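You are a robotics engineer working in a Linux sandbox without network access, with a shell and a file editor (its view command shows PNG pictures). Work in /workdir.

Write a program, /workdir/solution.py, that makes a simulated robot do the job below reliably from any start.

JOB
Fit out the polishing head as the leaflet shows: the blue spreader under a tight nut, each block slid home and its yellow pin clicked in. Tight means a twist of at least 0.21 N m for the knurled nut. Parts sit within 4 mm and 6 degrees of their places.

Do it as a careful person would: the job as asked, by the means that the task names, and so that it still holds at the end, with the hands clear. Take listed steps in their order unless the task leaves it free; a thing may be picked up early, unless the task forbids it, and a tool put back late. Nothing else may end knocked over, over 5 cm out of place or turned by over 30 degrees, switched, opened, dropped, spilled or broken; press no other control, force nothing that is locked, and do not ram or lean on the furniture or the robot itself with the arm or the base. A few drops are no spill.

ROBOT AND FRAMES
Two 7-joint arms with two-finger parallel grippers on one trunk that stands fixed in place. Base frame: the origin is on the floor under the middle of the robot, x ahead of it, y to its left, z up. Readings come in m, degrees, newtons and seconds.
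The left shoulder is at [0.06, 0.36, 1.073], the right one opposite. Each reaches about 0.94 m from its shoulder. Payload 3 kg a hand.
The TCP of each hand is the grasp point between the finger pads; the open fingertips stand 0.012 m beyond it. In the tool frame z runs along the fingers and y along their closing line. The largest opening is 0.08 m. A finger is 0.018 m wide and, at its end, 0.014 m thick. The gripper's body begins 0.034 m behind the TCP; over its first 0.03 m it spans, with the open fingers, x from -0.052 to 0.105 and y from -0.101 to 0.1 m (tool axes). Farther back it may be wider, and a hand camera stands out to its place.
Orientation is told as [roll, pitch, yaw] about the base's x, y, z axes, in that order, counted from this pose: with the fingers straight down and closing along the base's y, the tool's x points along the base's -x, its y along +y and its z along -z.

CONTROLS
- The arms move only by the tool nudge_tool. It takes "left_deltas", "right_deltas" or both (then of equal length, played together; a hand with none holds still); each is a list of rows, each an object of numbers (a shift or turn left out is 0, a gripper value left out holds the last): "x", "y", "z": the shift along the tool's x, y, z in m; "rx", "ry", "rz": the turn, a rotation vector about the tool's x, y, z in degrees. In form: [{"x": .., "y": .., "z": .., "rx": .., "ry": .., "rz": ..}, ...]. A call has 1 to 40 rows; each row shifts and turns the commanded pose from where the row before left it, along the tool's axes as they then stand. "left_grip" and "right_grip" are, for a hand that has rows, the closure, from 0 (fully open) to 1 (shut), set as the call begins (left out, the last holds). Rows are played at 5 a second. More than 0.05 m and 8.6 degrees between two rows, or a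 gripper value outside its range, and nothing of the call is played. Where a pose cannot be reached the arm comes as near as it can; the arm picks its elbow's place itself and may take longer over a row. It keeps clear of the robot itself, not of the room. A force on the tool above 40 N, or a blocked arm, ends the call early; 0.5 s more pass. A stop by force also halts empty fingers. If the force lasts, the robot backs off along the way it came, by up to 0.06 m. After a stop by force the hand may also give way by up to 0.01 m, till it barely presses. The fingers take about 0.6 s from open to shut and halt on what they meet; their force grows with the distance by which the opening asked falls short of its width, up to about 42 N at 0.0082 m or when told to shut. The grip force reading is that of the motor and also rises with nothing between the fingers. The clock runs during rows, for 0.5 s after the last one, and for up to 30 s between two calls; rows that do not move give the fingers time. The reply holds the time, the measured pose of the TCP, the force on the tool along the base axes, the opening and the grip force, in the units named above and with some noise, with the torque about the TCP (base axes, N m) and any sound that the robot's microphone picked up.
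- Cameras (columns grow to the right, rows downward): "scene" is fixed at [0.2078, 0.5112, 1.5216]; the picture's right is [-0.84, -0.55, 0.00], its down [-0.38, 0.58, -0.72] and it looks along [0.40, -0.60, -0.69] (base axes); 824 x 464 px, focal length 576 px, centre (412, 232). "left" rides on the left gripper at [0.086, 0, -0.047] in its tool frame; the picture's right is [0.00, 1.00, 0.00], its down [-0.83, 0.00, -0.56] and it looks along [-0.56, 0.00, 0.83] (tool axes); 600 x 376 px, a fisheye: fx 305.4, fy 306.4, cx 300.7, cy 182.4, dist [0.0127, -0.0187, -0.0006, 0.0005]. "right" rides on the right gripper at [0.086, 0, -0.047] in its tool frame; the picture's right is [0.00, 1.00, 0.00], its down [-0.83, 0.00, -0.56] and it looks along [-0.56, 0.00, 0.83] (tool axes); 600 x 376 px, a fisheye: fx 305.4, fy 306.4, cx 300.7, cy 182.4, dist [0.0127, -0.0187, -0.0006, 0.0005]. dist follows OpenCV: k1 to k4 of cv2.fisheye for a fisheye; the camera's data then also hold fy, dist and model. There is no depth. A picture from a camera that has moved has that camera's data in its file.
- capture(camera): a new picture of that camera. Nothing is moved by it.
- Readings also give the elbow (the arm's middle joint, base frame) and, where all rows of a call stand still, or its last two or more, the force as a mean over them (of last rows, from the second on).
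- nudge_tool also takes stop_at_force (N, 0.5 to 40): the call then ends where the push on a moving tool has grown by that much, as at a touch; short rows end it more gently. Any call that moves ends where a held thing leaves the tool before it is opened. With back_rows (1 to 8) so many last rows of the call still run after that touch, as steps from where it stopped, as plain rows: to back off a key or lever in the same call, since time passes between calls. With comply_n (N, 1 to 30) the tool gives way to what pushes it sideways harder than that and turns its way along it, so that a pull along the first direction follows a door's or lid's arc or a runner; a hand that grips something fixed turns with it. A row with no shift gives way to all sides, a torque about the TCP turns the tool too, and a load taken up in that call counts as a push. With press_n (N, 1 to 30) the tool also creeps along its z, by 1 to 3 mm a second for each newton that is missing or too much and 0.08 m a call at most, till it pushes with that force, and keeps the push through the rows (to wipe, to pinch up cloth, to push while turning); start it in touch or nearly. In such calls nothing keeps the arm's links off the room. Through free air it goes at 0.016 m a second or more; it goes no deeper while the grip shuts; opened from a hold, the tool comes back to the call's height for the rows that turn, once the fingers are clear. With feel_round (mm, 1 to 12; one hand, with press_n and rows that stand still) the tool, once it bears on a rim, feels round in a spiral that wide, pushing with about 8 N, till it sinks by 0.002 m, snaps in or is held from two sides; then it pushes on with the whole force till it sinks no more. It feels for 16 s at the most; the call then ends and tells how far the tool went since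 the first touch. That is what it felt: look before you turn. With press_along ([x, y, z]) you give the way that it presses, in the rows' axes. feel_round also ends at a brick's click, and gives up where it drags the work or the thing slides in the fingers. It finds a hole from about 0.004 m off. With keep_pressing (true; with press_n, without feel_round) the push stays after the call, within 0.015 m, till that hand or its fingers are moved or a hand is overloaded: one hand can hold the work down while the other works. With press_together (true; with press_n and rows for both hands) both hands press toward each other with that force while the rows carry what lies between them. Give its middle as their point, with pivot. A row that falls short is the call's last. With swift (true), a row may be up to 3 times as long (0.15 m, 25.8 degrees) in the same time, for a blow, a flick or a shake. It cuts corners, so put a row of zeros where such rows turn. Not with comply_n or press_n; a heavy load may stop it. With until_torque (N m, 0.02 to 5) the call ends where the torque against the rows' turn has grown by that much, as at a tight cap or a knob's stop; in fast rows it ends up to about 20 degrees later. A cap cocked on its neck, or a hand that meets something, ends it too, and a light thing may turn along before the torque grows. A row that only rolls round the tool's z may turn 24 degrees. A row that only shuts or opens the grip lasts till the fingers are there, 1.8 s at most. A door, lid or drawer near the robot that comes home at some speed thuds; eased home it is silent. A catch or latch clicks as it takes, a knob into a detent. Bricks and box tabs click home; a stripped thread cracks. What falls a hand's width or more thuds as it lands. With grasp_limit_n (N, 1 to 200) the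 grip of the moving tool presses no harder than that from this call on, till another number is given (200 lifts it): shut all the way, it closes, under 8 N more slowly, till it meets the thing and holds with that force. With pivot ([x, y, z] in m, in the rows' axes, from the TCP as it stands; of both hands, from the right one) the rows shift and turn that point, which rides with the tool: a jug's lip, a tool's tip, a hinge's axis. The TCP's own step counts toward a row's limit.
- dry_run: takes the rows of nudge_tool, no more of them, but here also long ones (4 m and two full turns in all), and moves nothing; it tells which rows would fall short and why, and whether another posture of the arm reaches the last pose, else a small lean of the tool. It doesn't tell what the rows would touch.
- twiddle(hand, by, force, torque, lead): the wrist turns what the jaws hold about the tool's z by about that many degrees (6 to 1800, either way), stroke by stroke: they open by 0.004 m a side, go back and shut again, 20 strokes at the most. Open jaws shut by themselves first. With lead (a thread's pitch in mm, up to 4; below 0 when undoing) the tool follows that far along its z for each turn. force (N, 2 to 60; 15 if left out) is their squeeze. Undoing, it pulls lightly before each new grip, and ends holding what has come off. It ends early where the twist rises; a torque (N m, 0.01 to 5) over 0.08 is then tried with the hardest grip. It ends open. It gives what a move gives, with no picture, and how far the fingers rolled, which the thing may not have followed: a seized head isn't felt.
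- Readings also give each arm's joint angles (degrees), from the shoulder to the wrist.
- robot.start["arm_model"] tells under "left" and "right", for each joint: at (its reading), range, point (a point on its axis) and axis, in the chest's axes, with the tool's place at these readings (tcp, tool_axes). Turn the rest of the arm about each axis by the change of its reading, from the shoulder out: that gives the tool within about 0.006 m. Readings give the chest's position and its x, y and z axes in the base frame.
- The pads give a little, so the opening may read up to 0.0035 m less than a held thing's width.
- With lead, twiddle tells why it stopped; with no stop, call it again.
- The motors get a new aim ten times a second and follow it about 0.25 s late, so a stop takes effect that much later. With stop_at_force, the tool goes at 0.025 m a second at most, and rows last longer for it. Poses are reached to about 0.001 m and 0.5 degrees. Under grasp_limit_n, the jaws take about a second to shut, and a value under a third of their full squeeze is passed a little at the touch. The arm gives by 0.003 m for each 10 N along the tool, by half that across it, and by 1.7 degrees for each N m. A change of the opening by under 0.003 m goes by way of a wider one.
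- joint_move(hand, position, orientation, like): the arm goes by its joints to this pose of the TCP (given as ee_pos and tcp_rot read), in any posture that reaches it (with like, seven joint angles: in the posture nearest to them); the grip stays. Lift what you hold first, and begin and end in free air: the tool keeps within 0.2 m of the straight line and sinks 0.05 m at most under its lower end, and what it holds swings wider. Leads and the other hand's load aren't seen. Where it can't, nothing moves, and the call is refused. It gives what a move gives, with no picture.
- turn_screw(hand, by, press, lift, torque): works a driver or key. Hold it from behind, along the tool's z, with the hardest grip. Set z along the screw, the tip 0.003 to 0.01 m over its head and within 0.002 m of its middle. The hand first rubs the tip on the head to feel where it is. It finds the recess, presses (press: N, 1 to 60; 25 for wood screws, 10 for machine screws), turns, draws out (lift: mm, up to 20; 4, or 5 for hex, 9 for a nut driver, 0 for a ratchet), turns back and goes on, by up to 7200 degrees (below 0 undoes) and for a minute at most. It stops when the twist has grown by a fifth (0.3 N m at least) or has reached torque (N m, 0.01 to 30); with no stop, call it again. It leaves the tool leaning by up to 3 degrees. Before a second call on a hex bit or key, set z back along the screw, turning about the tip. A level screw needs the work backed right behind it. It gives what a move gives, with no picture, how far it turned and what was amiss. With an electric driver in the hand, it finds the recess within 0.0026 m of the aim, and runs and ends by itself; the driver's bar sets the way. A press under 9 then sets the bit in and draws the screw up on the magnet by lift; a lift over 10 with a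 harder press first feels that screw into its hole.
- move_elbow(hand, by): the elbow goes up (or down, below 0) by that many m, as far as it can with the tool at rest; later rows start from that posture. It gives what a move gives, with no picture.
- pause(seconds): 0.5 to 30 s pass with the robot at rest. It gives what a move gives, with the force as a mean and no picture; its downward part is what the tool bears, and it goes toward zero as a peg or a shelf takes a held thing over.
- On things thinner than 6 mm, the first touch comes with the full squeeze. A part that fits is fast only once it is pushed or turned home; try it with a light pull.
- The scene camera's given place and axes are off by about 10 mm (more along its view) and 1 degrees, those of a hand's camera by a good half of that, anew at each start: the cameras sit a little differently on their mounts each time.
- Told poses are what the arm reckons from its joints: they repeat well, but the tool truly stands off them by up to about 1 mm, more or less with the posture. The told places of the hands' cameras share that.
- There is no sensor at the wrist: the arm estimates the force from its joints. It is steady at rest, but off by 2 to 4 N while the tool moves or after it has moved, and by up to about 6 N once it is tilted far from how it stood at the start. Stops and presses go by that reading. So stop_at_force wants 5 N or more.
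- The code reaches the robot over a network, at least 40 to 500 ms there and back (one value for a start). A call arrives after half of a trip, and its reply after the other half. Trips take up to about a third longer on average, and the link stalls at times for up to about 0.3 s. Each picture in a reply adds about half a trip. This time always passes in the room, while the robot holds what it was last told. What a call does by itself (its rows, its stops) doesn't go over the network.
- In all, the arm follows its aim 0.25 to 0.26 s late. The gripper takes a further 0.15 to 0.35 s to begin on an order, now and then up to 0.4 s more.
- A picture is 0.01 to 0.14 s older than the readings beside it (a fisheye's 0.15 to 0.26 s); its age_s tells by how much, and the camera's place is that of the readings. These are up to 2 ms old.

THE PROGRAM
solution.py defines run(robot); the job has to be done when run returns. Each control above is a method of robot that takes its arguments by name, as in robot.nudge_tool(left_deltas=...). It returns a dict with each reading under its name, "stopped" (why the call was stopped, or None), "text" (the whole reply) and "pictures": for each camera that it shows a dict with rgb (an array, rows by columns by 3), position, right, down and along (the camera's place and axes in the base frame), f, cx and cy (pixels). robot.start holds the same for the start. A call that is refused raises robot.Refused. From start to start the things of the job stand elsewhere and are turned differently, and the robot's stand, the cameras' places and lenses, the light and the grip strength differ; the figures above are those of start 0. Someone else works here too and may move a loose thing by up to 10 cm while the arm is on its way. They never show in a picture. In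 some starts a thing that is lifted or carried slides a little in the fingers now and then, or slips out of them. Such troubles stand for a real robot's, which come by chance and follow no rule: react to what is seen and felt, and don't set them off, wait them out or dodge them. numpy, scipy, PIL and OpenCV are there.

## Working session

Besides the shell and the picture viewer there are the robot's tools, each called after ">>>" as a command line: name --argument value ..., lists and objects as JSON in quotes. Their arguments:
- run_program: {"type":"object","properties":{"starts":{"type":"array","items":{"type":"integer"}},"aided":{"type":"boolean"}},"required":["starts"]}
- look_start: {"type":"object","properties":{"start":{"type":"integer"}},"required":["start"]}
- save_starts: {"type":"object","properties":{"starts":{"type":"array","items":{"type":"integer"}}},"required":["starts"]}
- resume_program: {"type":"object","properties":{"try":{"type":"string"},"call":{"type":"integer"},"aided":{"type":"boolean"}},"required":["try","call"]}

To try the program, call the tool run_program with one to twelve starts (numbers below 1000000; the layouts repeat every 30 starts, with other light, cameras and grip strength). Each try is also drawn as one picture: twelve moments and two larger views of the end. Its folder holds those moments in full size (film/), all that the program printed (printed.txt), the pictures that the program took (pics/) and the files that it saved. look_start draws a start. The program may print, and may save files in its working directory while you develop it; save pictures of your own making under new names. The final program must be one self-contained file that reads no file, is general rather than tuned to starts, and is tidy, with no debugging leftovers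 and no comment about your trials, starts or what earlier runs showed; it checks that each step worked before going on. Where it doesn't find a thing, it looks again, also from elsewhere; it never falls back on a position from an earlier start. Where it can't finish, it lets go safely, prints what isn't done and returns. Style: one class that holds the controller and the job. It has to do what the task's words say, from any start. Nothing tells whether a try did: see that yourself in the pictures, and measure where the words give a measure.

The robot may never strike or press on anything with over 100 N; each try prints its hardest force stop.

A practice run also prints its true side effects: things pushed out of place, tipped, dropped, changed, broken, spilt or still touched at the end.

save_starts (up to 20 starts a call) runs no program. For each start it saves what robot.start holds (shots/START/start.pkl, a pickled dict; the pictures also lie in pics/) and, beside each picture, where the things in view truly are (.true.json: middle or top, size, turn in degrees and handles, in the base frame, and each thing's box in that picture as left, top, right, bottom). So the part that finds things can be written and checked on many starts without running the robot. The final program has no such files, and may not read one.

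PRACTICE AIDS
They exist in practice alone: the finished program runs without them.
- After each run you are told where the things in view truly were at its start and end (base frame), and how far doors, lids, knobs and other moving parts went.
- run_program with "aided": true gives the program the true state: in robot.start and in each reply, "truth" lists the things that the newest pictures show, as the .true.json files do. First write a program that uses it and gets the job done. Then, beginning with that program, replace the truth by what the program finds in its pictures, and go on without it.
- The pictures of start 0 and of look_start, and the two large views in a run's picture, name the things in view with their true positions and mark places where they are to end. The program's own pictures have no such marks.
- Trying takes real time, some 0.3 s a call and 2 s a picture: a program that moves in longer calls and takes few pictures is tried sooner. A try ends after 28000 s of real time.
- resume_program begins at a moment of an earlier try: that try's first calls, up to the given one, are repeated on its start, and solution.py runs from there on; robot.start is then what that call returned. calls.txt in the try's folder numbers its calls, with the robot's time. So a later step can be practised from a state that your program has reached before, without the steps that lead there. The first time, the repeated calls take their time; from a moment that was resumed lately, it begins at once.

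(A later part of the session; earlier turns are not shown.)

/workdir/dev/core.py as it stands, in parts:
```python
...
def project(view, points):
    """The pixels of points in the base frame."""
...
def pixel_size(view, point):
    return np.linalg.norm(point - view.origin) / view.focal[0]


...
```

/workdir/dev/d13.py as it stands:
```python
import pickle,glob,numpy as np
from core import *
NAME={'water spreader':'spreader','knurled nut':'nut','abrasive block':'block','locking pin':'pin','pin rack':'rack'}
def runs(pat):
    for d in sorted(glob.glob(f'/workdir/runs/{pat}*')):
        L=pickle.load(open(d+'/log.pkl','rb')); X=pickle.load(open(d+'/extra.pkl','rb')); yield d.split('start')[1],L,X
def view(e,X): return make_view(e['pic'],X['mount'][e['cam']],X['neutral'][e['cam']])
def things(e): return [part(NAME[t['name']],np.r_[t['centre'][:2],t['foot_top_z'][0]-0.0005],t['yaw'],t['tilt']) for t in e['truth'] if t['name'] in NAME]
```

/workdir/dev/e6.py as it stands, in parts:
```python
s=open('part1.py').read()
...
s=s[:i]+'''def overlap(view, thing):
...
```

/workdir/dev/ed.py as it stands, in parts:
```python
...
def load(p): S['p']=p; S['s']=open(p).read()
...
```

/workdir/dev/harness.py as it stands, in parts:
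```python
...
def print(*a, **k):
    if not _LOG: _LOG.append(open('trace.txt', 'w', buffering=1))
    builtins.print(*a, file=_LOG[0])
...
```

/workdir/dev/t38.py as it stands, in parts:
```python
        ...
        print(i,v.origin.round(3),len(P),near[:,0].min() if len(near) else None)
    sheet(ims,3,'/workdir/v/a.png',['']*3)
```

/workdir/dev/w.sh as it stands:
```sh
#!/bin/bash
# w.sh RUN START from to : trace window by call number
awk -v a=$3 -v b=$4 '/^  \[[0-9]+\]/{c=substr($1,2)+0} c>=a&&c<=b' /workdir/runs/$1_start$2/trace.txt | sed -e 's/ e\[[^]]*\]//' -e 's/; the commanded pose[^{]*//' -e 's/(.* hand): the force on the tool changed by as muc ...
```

```bash
cd /workdir/dev; n=$(grep -n "> fit_nut" ../runs/021_start13/trace.txt | head -1 | cut -d: -f1); sed -n "$n,+85p" ../runs/021_start13/trace.txt | sed -e 's/ e\[[^]]*\]//' -e 's/; the commanded pose[^{]*//' -e 's/nudge //' -e 's/, / /g' -e 's/(right hand): //'| cut -c1-215
```

```text
> fit_nut <nut@[0.6952 0.1154 0.7188] y0 t0 right lean-3 off[0.    0.    0.016] turnNone way0 sw0.000 w0.03 cost58 yaws 25>30 seat [ 0.7949 -0.0247  0.7768] t0.0 final=True>
  [143] r {deltas: 11} t227.2 [0.7533 0.0281 0.8483] [0.0 -2.7 28.1] F[0.7 -1.0 0.7] Tz0.05 w0.0 q[22 62 13 55 -13 61 6] STOP:stopped in row 8 the held thing left the tool
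! bring: RuntimeError('the right arm was stopped: stopped in row 8 the held thing left the tool
! fit_nut: RuntimeError('the right arm was stopped: stopped in row 8 the held thing left the tool
Trouble: the right arm was stopped: stopped in row 8 the held thing left the tool
> recover <nut@[0.6952 0.1154 0.7188] y0 t0 right lean-3 off[0.    0.    0.016] turnNone way0 sw0.000 w0.03 cost58 yaws 25>30 seat [ 0.7949 -0.0247  0.7768] t0.0 final=True>
  [144] r {deltas: 2 grip: 0.9} t228.4 [0.752 0.0311 0.8481] [0.1 -2.7 28.1] F[0.8 0.4 0.8] Tz0.07 w0.008 q[22 62 13 55 -13 61 6]  
  [145] r {deltas: 1} t229.1 [0.7517 0.031 0.8583] [0.1 -2.6 28.1] F[0.8 0.6 -0.3] Tz0.0 w0.008 q[22 62 13 55 -13 62 6]  
  [146] r {deltas: 7} t231.1 [0.7254 0.0162 0.9187] [0.1 -2.7 28.1] F[-0.3 -0.8 -0.9] Tz-0.06 w0.008 q[20 48 14 70 -12 60 7]  
  [147] joint r {} t234.3 [0.3894 -0.36 1.0528] [0.0 0.0 -0.1] F[0.4 -0.7 0.7] Tz0.11 w0.008 q[0 -39 0 158 0 62 0]  
  [148] l {deltas: 19 grip: 0.0} t238.7 [0.7271 0.0407 0.9306] [-0.1 5.2 -25.3] F[1.1 0.2 0.1] Tz0.0 w0.0795 q[9 50 26 67 -20 73 9]  
  [149] pause r {seconds: 0.5} t239.8 [0.3898 -0.3598 1.0528] [0.0 0.0 -0.1] F[0.7 -0.6 0.4] Tz0.0 w0.008 q[0 -39 0 158 0 62 0]  
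  [150] pic#33 left
> examine nut [0.6875 0.0375 0.7268]
  [151] l {deltas: 20 grip: 0.0} t244.7 [0.7098 0.0661 0.8494] [-0.1 -9.9 -127.3] F[1.2 -0.9 1.3] Tz-0.1 w0.0795 q[-11 57 45 82 -32 59 -89]  
  [152] pause r {seconds: 0.5} t245.8 [0.3898 -0.3597 1.0528] [0.0 0.0 -0.1] F[-0.5 0.4 1.5] Tz0.01 w0.008 q[0 -39 0 158 0 62 0]  
  [153] pic#34 left
  [154] l {deltas: 27 grip: 0.0} t251.9 [0.6572 0.0179 0.8483] [0.0 -9.9 32.7] F[2.2 1.0 0.5] Tz-0.01 w0.0795 q[27 39 4 98 -18 41 76]  
  [155] pause r {seconds: 0.5} t252.9 [0.3897 -0.3598 1.0528] [0.0 0.0 -0.1] F[0.0 -1.8 1.0] Tz0.08 w0.008 q[0 -39 0 158 0 62 0]  
  [156] pic#35 left
  [157] l {deltas: 15 grip: 0.0} t256.6 [0.6631 0.0635 0.849] [0.2 -10.1 -47.1] F[1.6 -0.9 0.1] Tz-0.12 w0.0795 q[-1 39 28 106 -24 32 -7]  
  [158] pause r {seconds: 0.5} t257.7 [0.3898 -0.3598 1.0528] [0.0 0.0 -0.1] F[-0.2 -1.8 0.5] Tz0.11 w0.008 q[0 -39 0 158 0 62 0]  
  [159] pic#36 left
    locate <nut@[0.6869 0.0381 0.7188] y0.0 t0 s0.90>
> pick <nut@[0.6869 0.0381 0.7188] y0 t0 right lean-3 off[0.    0.    0.016] turnNone way0 sw0.000 w0.03 cost41 yaws -15>30 seat [ 0.7949 -0.0247  0.7768] t0.0 final=True>
  [160] l {deltas: 8} t265.4 [0.6626 0.0629 0.9189] [0.2 -10.1 -47.1] F[0.6 -0.7 -0.9] Tz-0.18 w0.0795 q[-4 32 32 106 -20 38 -10]  
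  [161] joint l {} t267.7 [0.3597 0.6199 1.0533] [-0.2 -0.1 41.1] F[1.9 -1.2 -0.2] Tz-0.09 w0.0795 q[-40 -25 -1 147 0 58 0]  
  [162] r {deltas: 15 grip: 0.475} t271.3 [0.6858 0.0383 0.7855] [-0.2 -3.0 -14.9] F[-0.3 -0.6 1.6] Tz0.09 w0.042 q[25 56 11 76 -15 47 56]  
  [163] pause r {seconds: 0.5} t272.4 [0.6859 0.0381 0.7856] [-0.2 -3.1 -14.9] F[-0.2 -0.1 1.5] Tz0.09 w0.042 q[25 56 11 76 -15 47 56]  
  [164] pic#37 right
    measure <nut@[0.6865 0.0381 0.7188] y0.0 t0 s1.00>
  [165] r {deltas: 2} t273.7 [0.6866 0.0381 0.7702] [0.3 -2.9 -14.9] F[-0.4 -1.1 0.1] Tz0.11 w0.042 q[25 58 11 76 -15 46 56]  
  [166] r {deltas: 8 stop_at_force: 7.0} t275.8 [0.686 0.0384 0.7371] [-0.2 -3.1 -14.9] F[-1.0 0.2 0.8] Tz0.11 w0.042 q[26 62 10 73 -16 44 56]  
  [167] pause r {seconds: 0.5} t276.9 [0.686 0.0384 0.7372] [-0.2 -3.1 -14.9] F[-1.2 -0.1 0.3] Tz0.13 w0.042 q[26 62 10 73 -16 44 56]  
  [168] pic#38 right
    measure <nut@[0.6883 0.0377 0.716 ] y0.0 t0 s0.81>
  [169] r {deltas: 2 stop_at_force: 10.0} t278.0 [0.6882 0.0379 0.735] [-0.2 -3.1 -14.9] F[-1.2 0.1 0.8] Tz0.1 w0.042 q[26 62 10 72 -16 44 56]  
  [170] r {deltas: 2 grasp_limit_n: 12.0 grip: 1.0} t279.9 [0.688 0.0377 0.7349] [0.3 -2.9 -14.9] F[0.4 -0.7 1.4] Tz0.02 w0.0291 q[25 62 10 73 -16 44 56]  
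  [171] r {deltas: 2 grasp_limit_n: 200.0 grip: 1.0} t281.3 [0.688 0.0377 0.7349] [0.3 -2.9 -14.9] F[0.4 -0.6 1.4] Tz0.02 w0.0289 q[25 62 10 73 -16 44 56]  
  [172] pause r {seconds: 0.5} t282.4 [0.688 0.0377 0.7349] [0.3 -2.9 -14.9] F[0.4 -0.6 1.3] Tz0.02 w0.0289 q[25 62 10 73 -16 44 56]  
  [173] pic#39 right
    sag 0.0017
  [174] r {deltas: 7} t284.6 [0.6879 0.0383 0.7582] [-0.2 -3.0 -14.9] F[-0.3 0.1 -1.1] Tz0.0 w0.0289 q[25 59 10 74 -15 46 56]  
< pick = True
> fit_nut <nut@[0.6883 0.0377 0.7188] y0 t0 right lean-3 off[0.    0.    0.016] turnNone way0 sw0.000 w0.03 cost41 yaws -15>30 seat [ 0.7949 -0.0247  0.7768] t0.0 final=True>
  [175] r {deltas: 11} t287.4 [0.7949 -0.0252 0.8177] [0.1 -2.9 29.7] F[-1.2 -1.0 0.0] Tz0.03 w0.0289 q[17 71 17 44 -18 64 0]  
  [176] pause r {seconds: 0.5} t288.4 [0.7947 -0.0249 0.8178] [0.1 -2.9 30.2] F[-0.1 -1.0 -0.4] Tz-0.01 w0.0289 q[17 71 17 44 -18 64 -1]  
  [177] pic#40 right
    sag 0.0024
  [178] r {deltas: 3 stop_at_force: 10.0} t289.8 [0.7946 -0.0253 0.8056] [0.1 -2.9 30.2] F[-0.1 -0.6 2.0] Tz0.07 w0.0289 q[17 73 17 43 -18 63 -1]  
  [179] r {deltas: 2 stop_at_force: 10.0} t290.8 [0.7952 -0.024 0.8055] [0.1 -2.9 30.2] F[0.5 -0.9 0.1] Tz0.05 w0.0289 q[17 74 17 42 -18 64 -1]  
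  [180] r {deltas: 2 stop_at_force: 10.0} t291.7 [0.7944 -0.0246 0.806] [0.1 -2.9 29.7] F[0.7 0.2 -0.8] Tz0.03 w0.0289 q[17 73 17 43 -18 63 0]  
< bring = ([ 0.7947 -0.0247  0.7929] 30.0897 -3.0000)
  [181] r {deltas: 7 stop_at_force: 6.0} t293.7 [0.7943 -0.025 0.7965] [0.0 -3.2 30.1] F[1.2 -1.9 -0.8] Tz0.18 w0.0289 q[17 74 17 43 -18 62 0]  
! fit_nut: RuntimeError('the nut missed the stud')
Trouble: the nut missed the stud
> recover <nut@[0.6883 0.0377 0.7188] y0 t0 right lean-3 off[0.    0.    0.016] turnNone way0 sw0.000 w0.03 cost41 yaws -15>30 seat [ 0.7949 -0.0247  0.7768] t0.0 final=True>
  [182] r {deltas: 3} t294.9 [0.7943 -0.0244 0.8164] [0.0 -3.2 30.1] F[0.5 -0.7 -1.3] Tz0.04 w0.0289 q[17 71 17 45 -18 63 0]  
> set_down <nut@[0.6883 0.0377 0.7188] y0 t0 right lean-3 off[0.    0.    0.016] turnNone way0 sw0.000 w0.03 cost41 yaws -15>30 seat [ 0.7949 -0.0247  0.7768] t0.0 final=True>
  [183] r {deltas: 16} t298.6 [0.6881 0.0378 0.7622] [-0.1 -3.0 -14.7] F[0.3 -0.8 0.2] Tz0.05 w0.0289 q[25 59 10 75 -16 46 56]  
  [184] pause r {seconds: 0.5} t299.7 [0.6882 0.038 0.7632] [-0.1 -3.0 -15.2] F[0.6 -0.1 0.6] Tz0.0 w0.0289 q[25 59 10 75 -16 46 56]  
  [185] pic#41 right
    sag 0.0028
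  [186] r {deltas: 4 stop_at_force: 10.0} t301.1 [0.6884 0.038 0.7502] [-0.1 -3.0 -15.2] F[-0.4 0.6 0.7] Tz0.08 w0.0289 q[25 60 10 74 -16 45 56]  
  [187] r {deltas: 2 stop_at_force: 10.0} t302.1 [0.6884 0.0377 0.7512] [-0.1 -3.0 -14.7] F[-0.7 1.0 0.3] Tz0.08 w0.0289 q[25 60 10 74 -16 45 56]  
< bring = ([0.688  0.0378 0.7349] -15.0000 -3)
  [188] r {deltas: 8 stop_at_force: 6.0} t304.3 [0.6885 0.0377 0.7353] [-0.1 -3.0 -14.7] F[0.0 -0.2 1.2] Tz0.13 w0.0289 q[26 62 10 72 -16 44 56] STOP:stopped in row 8 the force on the tool changed by as much as was 
  [189] r {deltas: 2 grip: 0.55} t305.8 [0.6885 0.0377 0.7354] [-0.1 -3.0 -14.7] F[0.1 0.1 1.5] Tz0.1 w0.0359 q[26 62 10 72 -16 44 56]  
  [190] r {deltas: 5} t307.4 [0.6885 0.038 0.775] [-0.1 -3.0 -14.7] F[-0.6 0.3 1.0] Tz-0.02 w0.0359 q[25 58 10 75 -15 47 55]  
  [191] pause r {seconds: 0.5} t308.5 [0.6885 0.0381 0.7749] [-0.1 -3.0 -14.7] F[-0.6 -0.1 1.2] Tz-0.01 w0.0359 q[25 58 10 75 -15 47 55]  
  [192] pic#42 right
  [193] r {deltas: 2 grip: 0.451} t310.4 [0.6885 0.0381 0.7749] [-0.1 -3.0 -14.7] F[-0.6 0.1 0.9] Tz0.01 w0.0439 q[25 58 10 75 -15 47 55]  
  [194] r {deltas: 7} t312.4 [0.688 0.0378 0.8591] [-0.1 -3.0 -14.7] F[1.6 -0.2 -0.7] Tz0.0 w0.0439 q[24 49 11 78 -14 53 55]  
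  [195] r {deltas: 7} t314.3 [0.6877 0.0381 0.9185] [-0.1 -3.0 -14.7] F[1.3 -0.6 0.5] Tz0.03 w0.0439 q[24 44 12 78 -12 58 54]  
  [196] joint r {} t317.4 [0.3892 -0.3601 1.0534] [-0.1 0.1 0.1] F[-2.1 0.4 -2.4] Tz0.12 w0.0439 q[0 -39 0 158 0 62 0]  
  [197] l {deltas: 19 grip: 0.0} t321.9 [0.6777 0.0432 0.9316] [0.2 10.0 -26.9] F[0.0 -1.0 0.1] Tz-0.14 w0.0795 q[8 43 27 78 -19 73 10]  
  [198] pause r {seconds: 0.5} t323.0 [0.3896 -0.3599 1.0535] [-0.1 0.1 0.1] F[-1.3 -1.6 0.2] Tz0.16 w0.0439 q[0 -39 0 157 0 62 0]  
  [199] pic#43 left
> examine nut [0.6886 0.038  0.7268]
  [200] l {deltas: 20 grip: 0.0} t328.0 [0.7103 0.0659 0.8486] [0.1 -10.2 -127.2] F[1.1 -0.2 1.5] Tz-0.06 w0.0795 q[-11 57 45 82 -32 59 -90]  
  [201] pause r {seconds: 0.5} t329.1 [0.39 -0.3598 1.0532] [-0.1 0.1 0.1] F[-1.1 -0.1 -0.5] Tz0.05 w0.0439 q[0 -39 0 157 0 62 0]  
  [202] pic#44 left
  [203] l {deltas: 27 grip: 0.0} t335.2 [0.6586 0.0194 0.8484] [-0.2 -9.9 32.7] F[1.0 -0.6 1.3] Tz-0.15 w0.0795 q[26 39 5 98 -19 40 77]  
  [204] pause r {seconds: 0.5} t336.2 [0.3899 -0.3599 1.0532] [-0.1 0.1 0.1] F[0.1 0.3 0.6] Tz0.01 w0.0439 q[0 -39 0 157 0 62 0]  
  [205] pic#45 left
  [206] l {deltas: 33 grip: 0.0} t343.5 [0.6553 0.0301 0.8491] [-0.1 22.0 -167.1] F[2.3 0.7 -0.6] Tz-0.17 w0.0795 q[2 40 31 104 -62 37 -93]  
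```

```bash
cd /workdir/dev; python - <<'E'
import pickle
L=pickle.load(open('/workdir/runs/021_start13/log.pkl','rb'))
for i,e in enumerate(L):
    for t in e['truth'] or []:
        if 'nut' in t['name'] and (28<i<60): print(i,e['tag'],{k:v for k,v in t.items() if k in('centre','yaw','tilt','foot_top_z')})
E
./w.sh 021 13 210 280 215 | grep -v "pause\|pic#"
```

```text
29 c127 set_down {'centre': [0.696, 0.115, 0.728], 'yaw': 147.0, 'tilt': 0, 'foot_top_z': [0.72, 0.736]}
30 c132 pick {'centre': [0.696, 0.115, 0.728], 'yaw': 147.0, 'tilt': 0, 'foot_top_z': [0.72, 0.736]}
31 c136 pick {'centre': [0.696, 0.115, 0.728], 'yaw': 147.0, 'tilt': 0, 'foot_top_z': [0.72, 0.736]}
32 c141 pick {'centre': [0.695, 0.116, 0.728], 'yaw': 148.0, 'tilt': 0, 'foot_top_z': [0.72, 0.736]}
33 c150 survey {'centre': [0.688, 0.037, 0.728], 'yaw': -145.0, 'tilt': 180, 'foot_top_z': [0.72, 0.736]}
34 c153 examine {'centre': [0.688, 0.037, 0.728], 'yaw': -145.0, 'tilt': 180, 'foot_top_z': [0.72, 0.736]}
35 c156 examine {'centre': [0.688, 0.037, 0.728], 'yaw': -145.0, 'tilt': 180, 'foot_top_z': [0.72, 0.736]}
36 c159 examine {'centre': [0.688, 0.037, 0.728], 'yaw': -145.0, 'tilt': 180, 'foot_top_z': [0.72, 0.736]}
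37 c164 pick {'centre': [0.688, 0.037, 0.728], 'yaw': -145.0, 'tilt': 180, 'foot_top_z': [0.72, 0.736]}
38 c168 pick {'centre': [0.688, 0.037, 0.728], 'yaw': -145.0, 'tilt': 180, 'foot_top_z': [0.72, 0.736]}
39 c173 pick {'centre': [0.688, 0.038, 0.728], 'yaw': -145.0, 'tilt': 180, 'foot_top_z': [0.72, 0.736]}
40 c177 bring {'centre': [0.795, -0.025, 0.811], 'yaw': -100.0, 'tilt': 180, 'foot_top_z': [0.803, 0.819]}
41 c185 bring {'centre': [0.689, 0.038, 0.756], 'yaw': -146.0, 'tilt': 180, 'foot_top_z': [0.748, 0.764]}
42 c192 set_down {'centre': [0.689, 0.038, 0.728], 'yaw': -145.0, 'tilt': 180, 'foot_top_z': [0.72, 0.736]}
43 c199 survey {'centre': [0.689, 0.038, 0.728], 'yaw': -145.0, 'tilt': 180, 'foot_top_z': [0.72, 0.736]}
44 c202 examine {'centre': [0.689, 0.038, 0.728], 'yaw': -145.0, 'tilt': 180, 'foot_top_z': [0.72, 0.736]}
45 c205 examine {'centre': [0.689, 0.038, 0.728], 'yaw': -145.0, 'tilt': 180, 'foot_top_z': [0.72, 0.736]}
46 c208 examine {'centre': [0.689, 0.038, 0.728], 'yaw': -145.0, 'tilt': 180, 'foot_top_z': [0.72, 0.736]}
47 c213 pick {'centre': [0.689, 0.038, 0.728], 'yaw': -145.0, 'tilt': 180, 'foot_top_z': [0.72, 0.736]}
48 c217 pick {'centre': [0.689, 0.038, 0.728], 'yaw': -145.0, 'tilt': 180, 'foot_top_z': [0.72, 0.736]}
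49 c222 pick {'centre': [0.689, 0.038, 0.728], 'yaw': -146.0, 'tilt': 180, 'foot_top_z': [0.72, 0.736]}
50 c226 bring {'centre': [0.795, -0.025, 0.811], 'yaw': -120.0, 'tilt': 180, 'foot_top_z': [0.802, 0.819]}
51 c347 survey {'centre': [0.795, -0.025, 0.786], 'yaw': -5.0, 'tilt': 180, 'foot_top_z': [0.778, 0.794]}
52 c350 examine {'centre': [0.795, -0.025, 0.786], 'yaw': -5.0, 'tilt': 180, 'foot_top_z': [0.778, 0.794]}
53 c353 examine {'centre': [0.795, -0.025, 0.786], 'yaw': -5.0, 'tilt': 180, 'foot_top_z': [0.778, 0.794]}
54 c356 examine {'centre': [0.795, -0.025, 0.786], 'yaw': -5.0, 'tilt': 180, 'foot_top_z': [0.778, 0.794]}
55 c359 secure {'centre': [0.795, -0.025, 0.786], 'yaw': -5.0, 'tilt': 180, 'foot_top_z': [0.778, 0.794]}
56 c486 secure {'centre': [0.795, -0.025, 0.786], 'yaw': -124.0, 'tilt': 180, 'foot_top_z': [0.778, 0.794]}
57 c621 secure {'centre': [0.795, -0.024, 0.786], 'yaw': 13.0, 'tilt': 180, 'foot_top_z': [0.778, 0.794]}
58 c742 secure {'centre': [0.795, -0.025, 0.786], 'yaw': -95.0, 'tilt': 180, 'foot_top_z': [0.778, 0.794]}
59 c864 secure {'centre': [0.795, -0.025, 0.786], 'yaw': -36.0, 'tilt': 180, 'foot_top_z': [0.778, 0.794]}
  [210] joint l {} t355.9 [0.3603 0.6202 1.0529] [-0.2 0.0 40.7] F[1.7 -1.9 1.1] Tz-0.14 w0.0795 q[-40 -25 -1 147 0 58 0]  
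  [211] r {15 grip: 0.475} t359.4 [0.6891 0.0392 0.7863] [0.2 -3.0 -20.1] F[1.3 0.0 -0.1] Tz0.1 w0.0419 q[25 56 10 75 -15 48 61]  
    measure <nut@[0.6874 0.0388 0.7188] y0.0 t0 s1.00>
  [214] r {2} t361.8 [0.6878 0.0386 0.7708] [0.2 -3.1 -20.1] F[0.3 -2.0 0.0] Tz0.08 w0.0419 q[25 58 10 75 -15 46 61]  
  [215] r {8 stop_at_force: 7.0} t363.9 [0.6886 0.0382 0.7375] [0.2 -3.1 -20.1] F[0.3 -2.1 -0.4] Tz0.11 w0.0419 q[26 62 9 73 -15 44 61]  
    measure <nut@[0.689  0.0382 0.716 ] y0.0 t0 s0.89>
  [218] r {2 stop_at_force: 10.0} t366.1 [0.6886 0.0381 0.7354] [0.2 -3.1 -20.1] F[-0.9 -2.2 1.3] Tz0.12 w0.0419 q[26 62 9 72 -15 44 61]  
  [219] r {2 grasp_limit_n: 12.0 grip: 1.0} t368.0 [0.6893 0.0381 0.7355] [-0.4 -2.9 -20.1] F[0.4 -1.1 0.7] Tz0.15 w0.0296 q[26 63 9 72 -15 46 61]  
  [220] r {2 grasp_limit_n: 200.0 grip: 1.0} t368.9 [0.6893 0.0381 0.7355] [-0.4 -2.9 -20.1] F[0.4 -1.0 0.5] Tz0.14 w0.0291 q[26 63 9 72 -15 46 61]  
    sag 0.0020
  [223] r {7} t372.1 [0.6892 0.0384 0.7584] [0.3 -3.0 -20.1] F[0.0 -1.6 -0.6] Tz-0.09 w0.0291 q[26 60 10 74 -15 46 61]  
< pick = True
> fit_nut <nut@[0.689  0.0382 0.7188] y0 t0 right lean-3 off[0.    0.    0.016] turnNone way0 sw0.000 w0.03 cost42 yaws -20>5 seat [ 0.7949 -0.0247  0.7768] t0.0 final=True>
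  [224] r {11} t374.8 [0.795 -0.0248 0.8177] [-0.3 -3.0 5.1] F[0.6 -1.0 0.9] Tz0.13 w0.0291 q[19 71 13 43 -15 64 24]  
    sag 0.0024
  [227] r {3 stop_at_force: 10.0} t377.3 [0.7955 -0.0246 0.8067] [0.2 -2.9 5.1] F[-1.0 -2.0 -0.1] Tz0.08 w0.0291 q[19 73 13 41 -15 64 24]  
< bring = ([ 0.7953 -0.0246  0.7935] 5.0897 -3.0000)
  [228] r {7 stop_at_force: 6.0} t378.9 [0.7954 -0.0249 0.8009] [0.2 -2.9 5.1] F[-1.0 0.9 -1.2] Tz0.04 w0.0291 q[19 74 13 41 -15 63 24] STOP:row 5 force
  [229] r {1} t379.7 [0.7954 -0.0246 0.8009] [0.2 -2.9 5.1] F[-2.0 0.4 1.3] Tz0.03 w0.0291 q[19 74 13 41 -15 64 24]  
  [230] r {3 until_torque: 0.3} t380.8 [0.7955 -0.0255 0.7985] [2.0 -1.6 -50.7] F[-4.4 -5.2 -0.6] Tz0.06 w0.0291 q[22 74 5 39 -7 64 77]  
  [231] r {2 grip: 0.5} t382.6 [0.7954 -0.0255 0.7984] [2.0 -1.6 -50.7] F[-0.3 -0.6 0.0] Tz0.06 w0.0401 q[22 74 5 40 -7 64 77]  
  [232] r {12} t385.7 [0.7958 -0.0233 0.7968] [0.4 3.0 -170.1] F[-0.5 -3.0 -0.9] Tz0.07 w0.0401 q[14 78 29 38 -32 66 -157]  
  [233] r {2} t386.6 [0.7949 -0.0246 0.7958] [0.4 2.9 -170.4] F[0.1 -1.8 0.2] Tz0.08 w0.0401 q[14 77 29 39 -32 66 -156]  
  [234] r {2 grip: 0.7} t388.4 [0.7948 -0.0248 0.7957] [0.4 2.9 -170.4] F[0.1 -1.9 0.2] Tz0.09 w0.0291 q[14 77 29 39 -32 66 -156]  
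  [235] r {13 until_torque: 0.3} t391.7 [0.7948 -0.0255 0.7958] [1.9 -1.8 -50.6] F[-3.9 -4.7 5.1] Tz0.14 w0.0291 q[23 75 4 39 -6 64 77]  
  [236] r {2 grip: 0.5} t393.3 [0.7946 -0.0253 0.7958] [1.8 -1.8 -50.7] F[1.3 -0.4 0.3] Tz0.15 w0.0401 q[23 75 4 39 -6 64 77]  
  [237] r {12} t396.3 [0.7959 -0.0241 0.7938] [0.5 3.1 -169.6] F[-1.4 -0.5 -0.8] Tz0.06 w0.0401 q[14 78 28 38 -31 66 -157]  
  [238] r {2} t397.2 [0.7954 -0.0244 0.7965] [0.4 3.1 -170.2] F[-1.3 0.3 -0.7] Tz-0.06 w0.0401 q[14 77 28 40 -31 66 -157]  
  [239] r {2 grip: 0.7} t399.0 [0.7954 -0.0245 0.7963] [0.4 3.1 -170.2] F[-1.9 0.5 -0.8] Tz0.0 w0.0291 q[14 77 28 40 -31 66 -157]  
  [240] r {13 until_torque: 0.3} t403.4 [0.795 -0.0248 0.796] [1.9 -1.8 -50.4] F[-5.4 -4.1 1.9] Tz0.08 w0.0288 q[24 75 3 38 -4 64 76]  
  [241] r {2 grip: 0.5} t405.2 [0.7946 -0.0248 0.7959] [1.9 -1.8 -50.5] F[-0.5 -1.0 0.5] Tz0.13 w0.0398 q[24 75 3 39 -4 64 77]  
  [242] r {12} t408.1 [0.796 -0.0243 0.7953] [0.2 3.0 -170.1] F[-1.4 -1.9 -0.9] Tz0.07 w0.0398 q[14 77 28 38 -30 66 -157]  
  [243] r {2 grip: 0.7} t409.5 [0.7963 -0.0245 0.7951] [0.2 3.0 -170.1] F[-1.1 -2.3 -0.4] Tz0.06 w0.0287 q[14 78 27 38 -30 66 -157]  
  [244] r {13 until_torque: 0.3} t412.7 [0.7943 -0.0248 0.7952] [1.9 -1.9 -50.8] F[-6.4 -4.8 4.2] Tz0.08 w0.0286 q[26 75 -2 39 0 64 76]  
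  [245] r {2 grip: 0.5} t414.4 [0.7941 -0.0246 0.7952] [1.8 -1.9 -50.9] F[1.1 -0.4 0.4] Tz0.02 w0.0396 q[26 74 -2 39 0 64 76]  
  [246] r {12} t417.4 [0.7976 -0.0243 0.7947] [0.3 3.0 -169.8] F[0.5 1.5 -0.1] Tz0.11 w0.0396 q[16 78 24 36 -26 66 -159]  
  [247] r {2} t418.4 [0.7953 -0.0247 0.7953] [0.2 2.9 -170.3] F[-0.6 -0.2 -0.1] Tz0.04 w0.0396 q[15 76 24 39 -27 65 -158]  
  [248] r {2 grip: 0.7} t419.7 [0.7954 -0.0248 0.7953] [0.3 2.9 -170.3] F[0.2 -0.3 0.5] Tz0.05 w0.0287 q[15 76 24 40 -27 65 -158]  
  [249] r {13 until_torque: 0.3} t423.0 [0.795 -0.0252 0.7958] [2.0 -1.8 -50.8] F[-4.6 -5.2 5.9] Tz0.06 w0.0287 q[27 75 -6 39 4 64 74]  
  [250] r {2 grip: 0.5} t424.6 [0.7947 -0.0248 0.7958] [1.9 -1.7 -50.9] F[1.0 -1.2 1.5] Tz0.08 w0.0397 q[27 74 -6 39 4 64 75]  
  [251] r {12} t427.7 [0.7964 -0.0238 0.7935] [0.3 3.1 -169.9] F[0.1 -1.0 0.4] Tz0.01 w0.0397 q[16 77 22 38 -25 65 -159]  
  [252] r {2} t428.6 [0.7954 -0.0251 0.7958] [0.3 3.0 -170.1] F[1.7 -0.1 -0.6] Tz0.08 w0.0397 q[16 76 22 40 -25 64 -158]  
  [253] r {2 grip: 0.7} t430.0 [0.7953 -0.025 0.7958] [0.3 3.0 -170.1] F[1.5 -0.1 -0.6] Tz0.05 w0.0287 q[16 76 22 40 -25 64 -158]  
  [254] r {13 until_torque: 0.3} t433.2 [0.7949 -0.0256 0.7963] [2.4 -1.6 -50.8] F[-1.5 -3.6 2.8] Tz0.12 w0.0287 q[28 74 -7 41 7 63 74]  
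  [255] r {2 grip: 0.5} t434.5 [0.7951 -0.0252 0.7947] [2.4 -1.6 -50.2] F[-0.6 -0.9 0.5] Tz0.02 w0.0397 q[28 74 -7 41 7 63 73]  
  [256] r {11} t437.6 [0.7948 -0.0244 0.7966] [0.5 3.1 -170.4] F[0.7 0.4 0.6] Tz0.1 w0.0397 q[16 75 22 41 -24 64 -158]  
  [257] r {2 grip: 0.7} t439.0 [0.7954 -0.0248 0.7953] [0.5 3.2 -170.5] F[0.3 0.0 1.2] Tz0.05 w0.0287 q[16 76 22 40 -24 64 -158]  
  [258] r {12 until_torque: 0.3} t441.9 [0.7948 -0.0254 0.7958] [2.1 -1.9 -50.8] F[-5.2 -2.8 3.2] Tz0.11 w0.0287 q[28 74 -8 40 7 64 74]  
  [259] r {2 grip: 0.5} t443.8 [0.7948 -0.0253 0.7959] [2.1 -1.9 -50.9] F[-1.2 0.4 0.7] Tz0.01 w0.0397 q[28 74 -8 40 7 63 74]  
  [260] r {12} t446.7 [0.7957 -0.0242 0.7944] [0.3 3.1 -169.6] F[-0.2 0.5 -0.1] Tz0.01 w0.0397 q[16 76 21 40 -24 64 -159]  
  [261] r {2 grip: 0.7} t448.6 [0.7959 -0.0244 0.7949] [0.4 3.1 -170.4] F[-1.5 -2.7 -0.2] Tz0.07 w0.0287 q[16 76 21 39 -24 65 -158]  
  [262] r {13 until_torque: 0.3} t451.8 [0.7946 -0.0248 0.7949] [2.0 -1.6 -50.2] F[-3.2 -5.4 1.9] Tz0.04 w0.0287 q[28 75 -7 39 7 64 73]  
  [263] r {2 grip: 0.5} t453.5 [0.7944 -0.0247 0.795] [2.0 -1.6 -50.2] F[0.1 -2.0 0.2] Tz0.02 w0.0397 q[28 74 -7 40 7 64 73]  
  [264] r {8} t455.7 [0.797 -0.0232 0.7936] [-2.9 0.3 100.0] F[-0.9 -0.3 -0.1] Tz0.25 w0.0397 q[21 76 11 37 -12 65 -72]  
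  [265] r {2} t456.7 [0.7945 -0.025 0.7967] [-3.0 0.2 99.6] F[-1.4 -1.0 -1.7] Tz0.08 w0.0397 q[20 73 11 42 -12 62 -71]  
  [266] r {2 grip: 1.0} t458.0 [0.7946 -0.0249 0.7966] [-3.1 0.2 99.6] F[-1.2 -0.9 -1.3] Tz0.1 w0.0285 q[20 73 11 42 -12 62 -71]  
  [267] r {20 until_torque: 0.26} t462.7 [0.795 -0.0251 0.7969] [-1.8 -2.2 39.3] F[0.0 -1.0 2.7] Tz0.14 w0.0285 q[24 74 3 40 -4 63 -13]  
< tighten = False
  [268] r {2 grip: 0.5} t464.1 [0.795 -0.0252 0.7958] [-1.8 -2.2 39.3] F[-1.1 -0.9 -0.2] Tz0.1 w0.0395 q[24 74 3 40 -4 63 -13]  
  [269] r {8} t466.2 [0.7949 -0.024 0.7954] [0.4 3.0 -169.8] F[0.1 -0.3 -0.8] Tz0.02 w0.0395 q[16 75 21 40 -23 64 -159]  
  [270] r {2 grip: 0.7} t467.6 [0.7952 -0.0246 0.7961] [0.4 3.0 -170.5] F[1.4 -0.7 -1.1] Tz0.07 w0.0287 q[16 75 20 40 -23 64 -158]  
  [271] r {12 until_torque: 0.3} t470.6 [0.7948 -0.0255 0.7965] [2.0 -1.8 -50.7] F[-5.7 -5.0 5.9] Tz0.06 w0.0287 q[28 75 -8 39 8 64 74]  
  [272] r {2 grip: 0.5} t472.3 [0.7947 -0.0255 0.7966] [1.9 -1.8 -50.7] F[-1.1 -1.4 1.7] Tz0.04 w0.0397 q[28 74 -8 40 8 64 74]  
  [273] r {8} t474.5 [0.7954 -0.023 0.7942] [-2.9 0.2 100.3] F[0.4 0.5 0.0] Tz0.07 w0.0397 q[21 75 10 39 -12 64 -72]  
  [274] r {2} t475.5 [0.7958 -0.0249 0.7956] [-3.0 0.1 99.7] F[-1.0 1.1 -1.6] Tz0.09 w0.0397 q[20 74 10 40 -12 63 -72]  
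  [275] r {2 grip: 1.0} t476.8 [0.7951 -0.0249 0.7953] [-2.8 0.1 99.7] F[-4.1 -0.1 -1.0] Tz0.05 w0.0287 q[20 74 10 40 -12 63 -72]  
  [276] r {20 until_torque: 0.26} t481.4 [0.7956 -0.0252 0.7952] [-1.8 -2.3 39.8] F[-4.9 -1.5 0.3] Tz0.08 w0.0287 q[24 74 3 40 -4 63 -14]  
< tighten = False
  [277] r {2 grip: 0.5} t483.0 [0.7955 -0.0252 0.7952] [-1.8 -2.4 39.8] F[-1.8 -0.8 -0.1] Tz0.09 w0.0397 q[24 74 3 41 -4 63 -14]  
  [278] r {8} t485.1 [0.7963 -0.0248 0.7965] [0.2 3.1 -169.8] F[0.3 0.2 0.0] Tz0.01 w0.0397 q[16 76 20 40 -23 64 -159]  
  [279] r {2 grip: 0.7} t486.5 [0.7961 -0.0245 0.7964] [0.3 3.1 -170.6] F[-0.4 -2.3 0.1] Tz-0.04 w0.0287 q[17 76 20 39 -23 65 -158]  
  [280] r {12 until_torque: 0.3} t490.2 [0.7949 -0.0251 0.7967] [1.6 -1.6 -50.4] F[-6.4 -6.0 5.2] Tz0.08 w0.0287 q[28 76 -8 38 7 65 73]  
```

```bash
cd /workdir/dev; cat > t44.py <<'E'
from d13 import *
L=pickle.load(open('/workdir/runs/021_start13/log.pkl','rb')); X=pickle.load(open('/workdir/runs/021_start13/extra.pkl','rb'))
tiles=[]
for i in (29,30,31,32,33,34,35,36,37,38,44,45,46,51,52,53,54,55):
    e=L[i]; v=view(e,X); t=next(t for t in e['truth'] if 'nut' in t['name']); u=project(v,np.array(t['centre'])); r=0.03/pixel_size(v,np.array(t['centre']))
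    M=np.array([[2*r/200,0,u[0]-r],[0,2*r/200,u[1]-r]]); im=cv2.warpAffine(v.rgb,M,(200,200),flags=cv2.INTER_CUBIC|cv2.WARP_INVERSE_MAP)
    cv2.putText(im,f"{i} t{t['tilt']}",(3,14),0,.5,(255,255,255)); tiles.append(im)
cv2.imwrite('/workdir/v/a.png',np.vstack([np.hstack(tiles[k:k+6]) for k in range(0,18,6)])[...,::-1])
E
python t44.py; python - <<'E'
import pickle,glob
for f in sorted(glob.glob('/workdir/runs/01[3-9]*/log.pkl')+glob.glob('/workdir/runs/02*/log.pkl')):
    L=pickle.load(open(f,'rb')); s=[]
    for e in L:
        for t in e['truth'] or []:
            if e['tag'].split()[-1] in('examine','survey','') and t['tilt']>20 and t['name'] in('knurled nut','abrasive block','water spreader'):
                k=(t['name'].split()[1],t['tilt'])
                if k not in s: s.append(k)
    if s: print(f.split('/')[3],s)
E
```

```text
014_start69 [('nut', 90)]
017_start120 [('spreader', 90)]
017_start122 [('spreader', 172), ('spreader', 180)]
017_start124 [('nut', 90)]
017_start127 [('spreader', 26)]
017_start130 [('spreader', 180)]
017_start133 [('spreader', 180)]
017_start137 [('block', 101)]
018_start201 [('nut', 90)]
019_start212 [('spreader', 180)]
021_start13 [('nut', 180)]
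```

View /workdir/v/a.png

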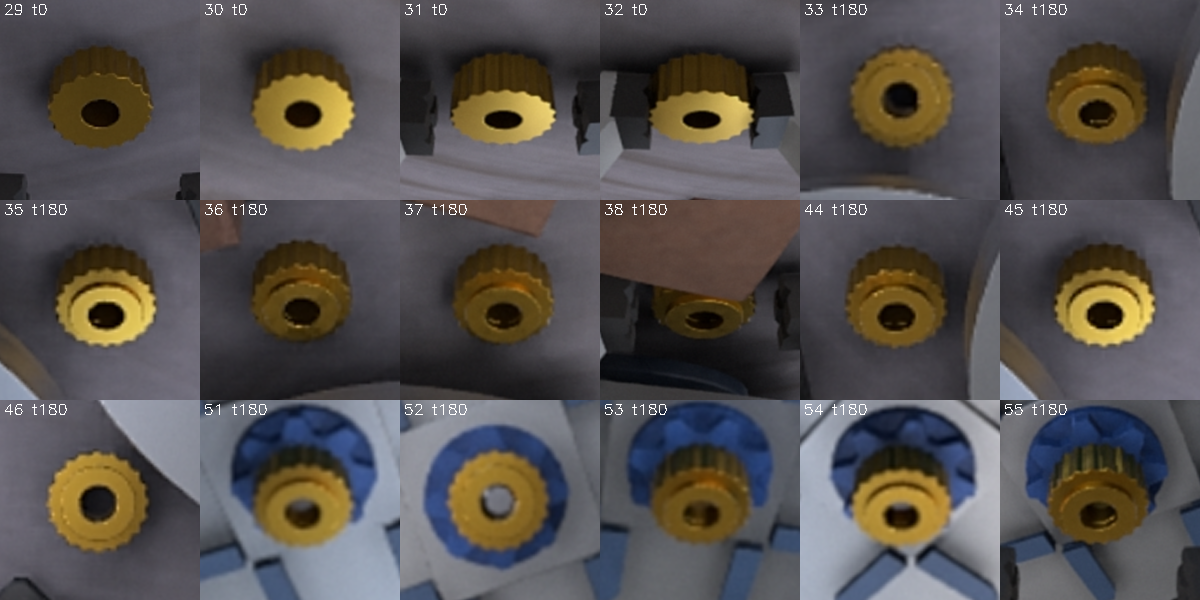

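```bash
cd /workdir/dev; cat t33.py; python - <<'E'
import pickle,glob
for f in sorted(glob.glob('/workdir/runs/015*/log.pkl')):
    L=pickle.load(open(f,'rb')); s={}
    for e in L:
        for t in e['truth'] or []:
            if t['name']=='knurled nut': s[t['tilt']]=s.get(t['tilt'],0)+1
    print(f.split('/')[3],s)
print([t for t in e['truth'] if 'nut' in t['name'] or 'pin' in t['name']][:1])
E
grep -c "examine nut" ../runs/0*/trace.txt | grep -v ":0"
```

```text
from d16 import *
import sys,core
core.DEBUG=len(sys.argv)>2
for label,name,spot,t,V,f in cases(sys.argv[1]):
    if len(sys.argv)>2 and label not in sys.argv[2:]: continue
    if t['tilt']<5 and abs(t['centre'][2]-.747)<.002 and len(sys.argv)==2: continue
    th=locate(V,name,spot,f.bench); c=np.array(t['centre'])
    e=th.place+attitude(th)[:,2]*TOP[name]/2-c
    print(f"{label} {name} t{t['tilt']} z{c[2]:.3f} -> err {np.round(1000*e,1)} tilt {th.tilt:.0f} yaw {th.yaw%360:.0f}/{t['yaw']:.0f} s{th.score:.2f}",flush=True)
015_start60 {0: 16}
015_start62 {0: 23, 90: 46}
015_start63 {0: 60}
015_start66 {0: 59}
015_start67 {0: 59}
015_start68 {0: 28}
015_start70 {0: 60}
015_start71 {0: 67}
015_start74 {0: 21, 180: 46}
015_start78 {0: 59}
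[{'name': 'knurled nut', 'centre': [0.739, 0.072, 0.728], 'size': [0.03, 0.03, 0.016], 'yaw': -6.0, 'tilt': 0, 'foot_top_z': [0.72, 0.736]}]
../runs/017_start124/trace.txt:1
../runs/017_start126/trace.txt:2
../runs/017_start137/trace.txt:1
../runs/018_start201/trace.txt:1
../runs/019_start201/trace.txt:1
../runs/019_start214/trace.txt:2
../runs/021_start13/trace.txt:3
```

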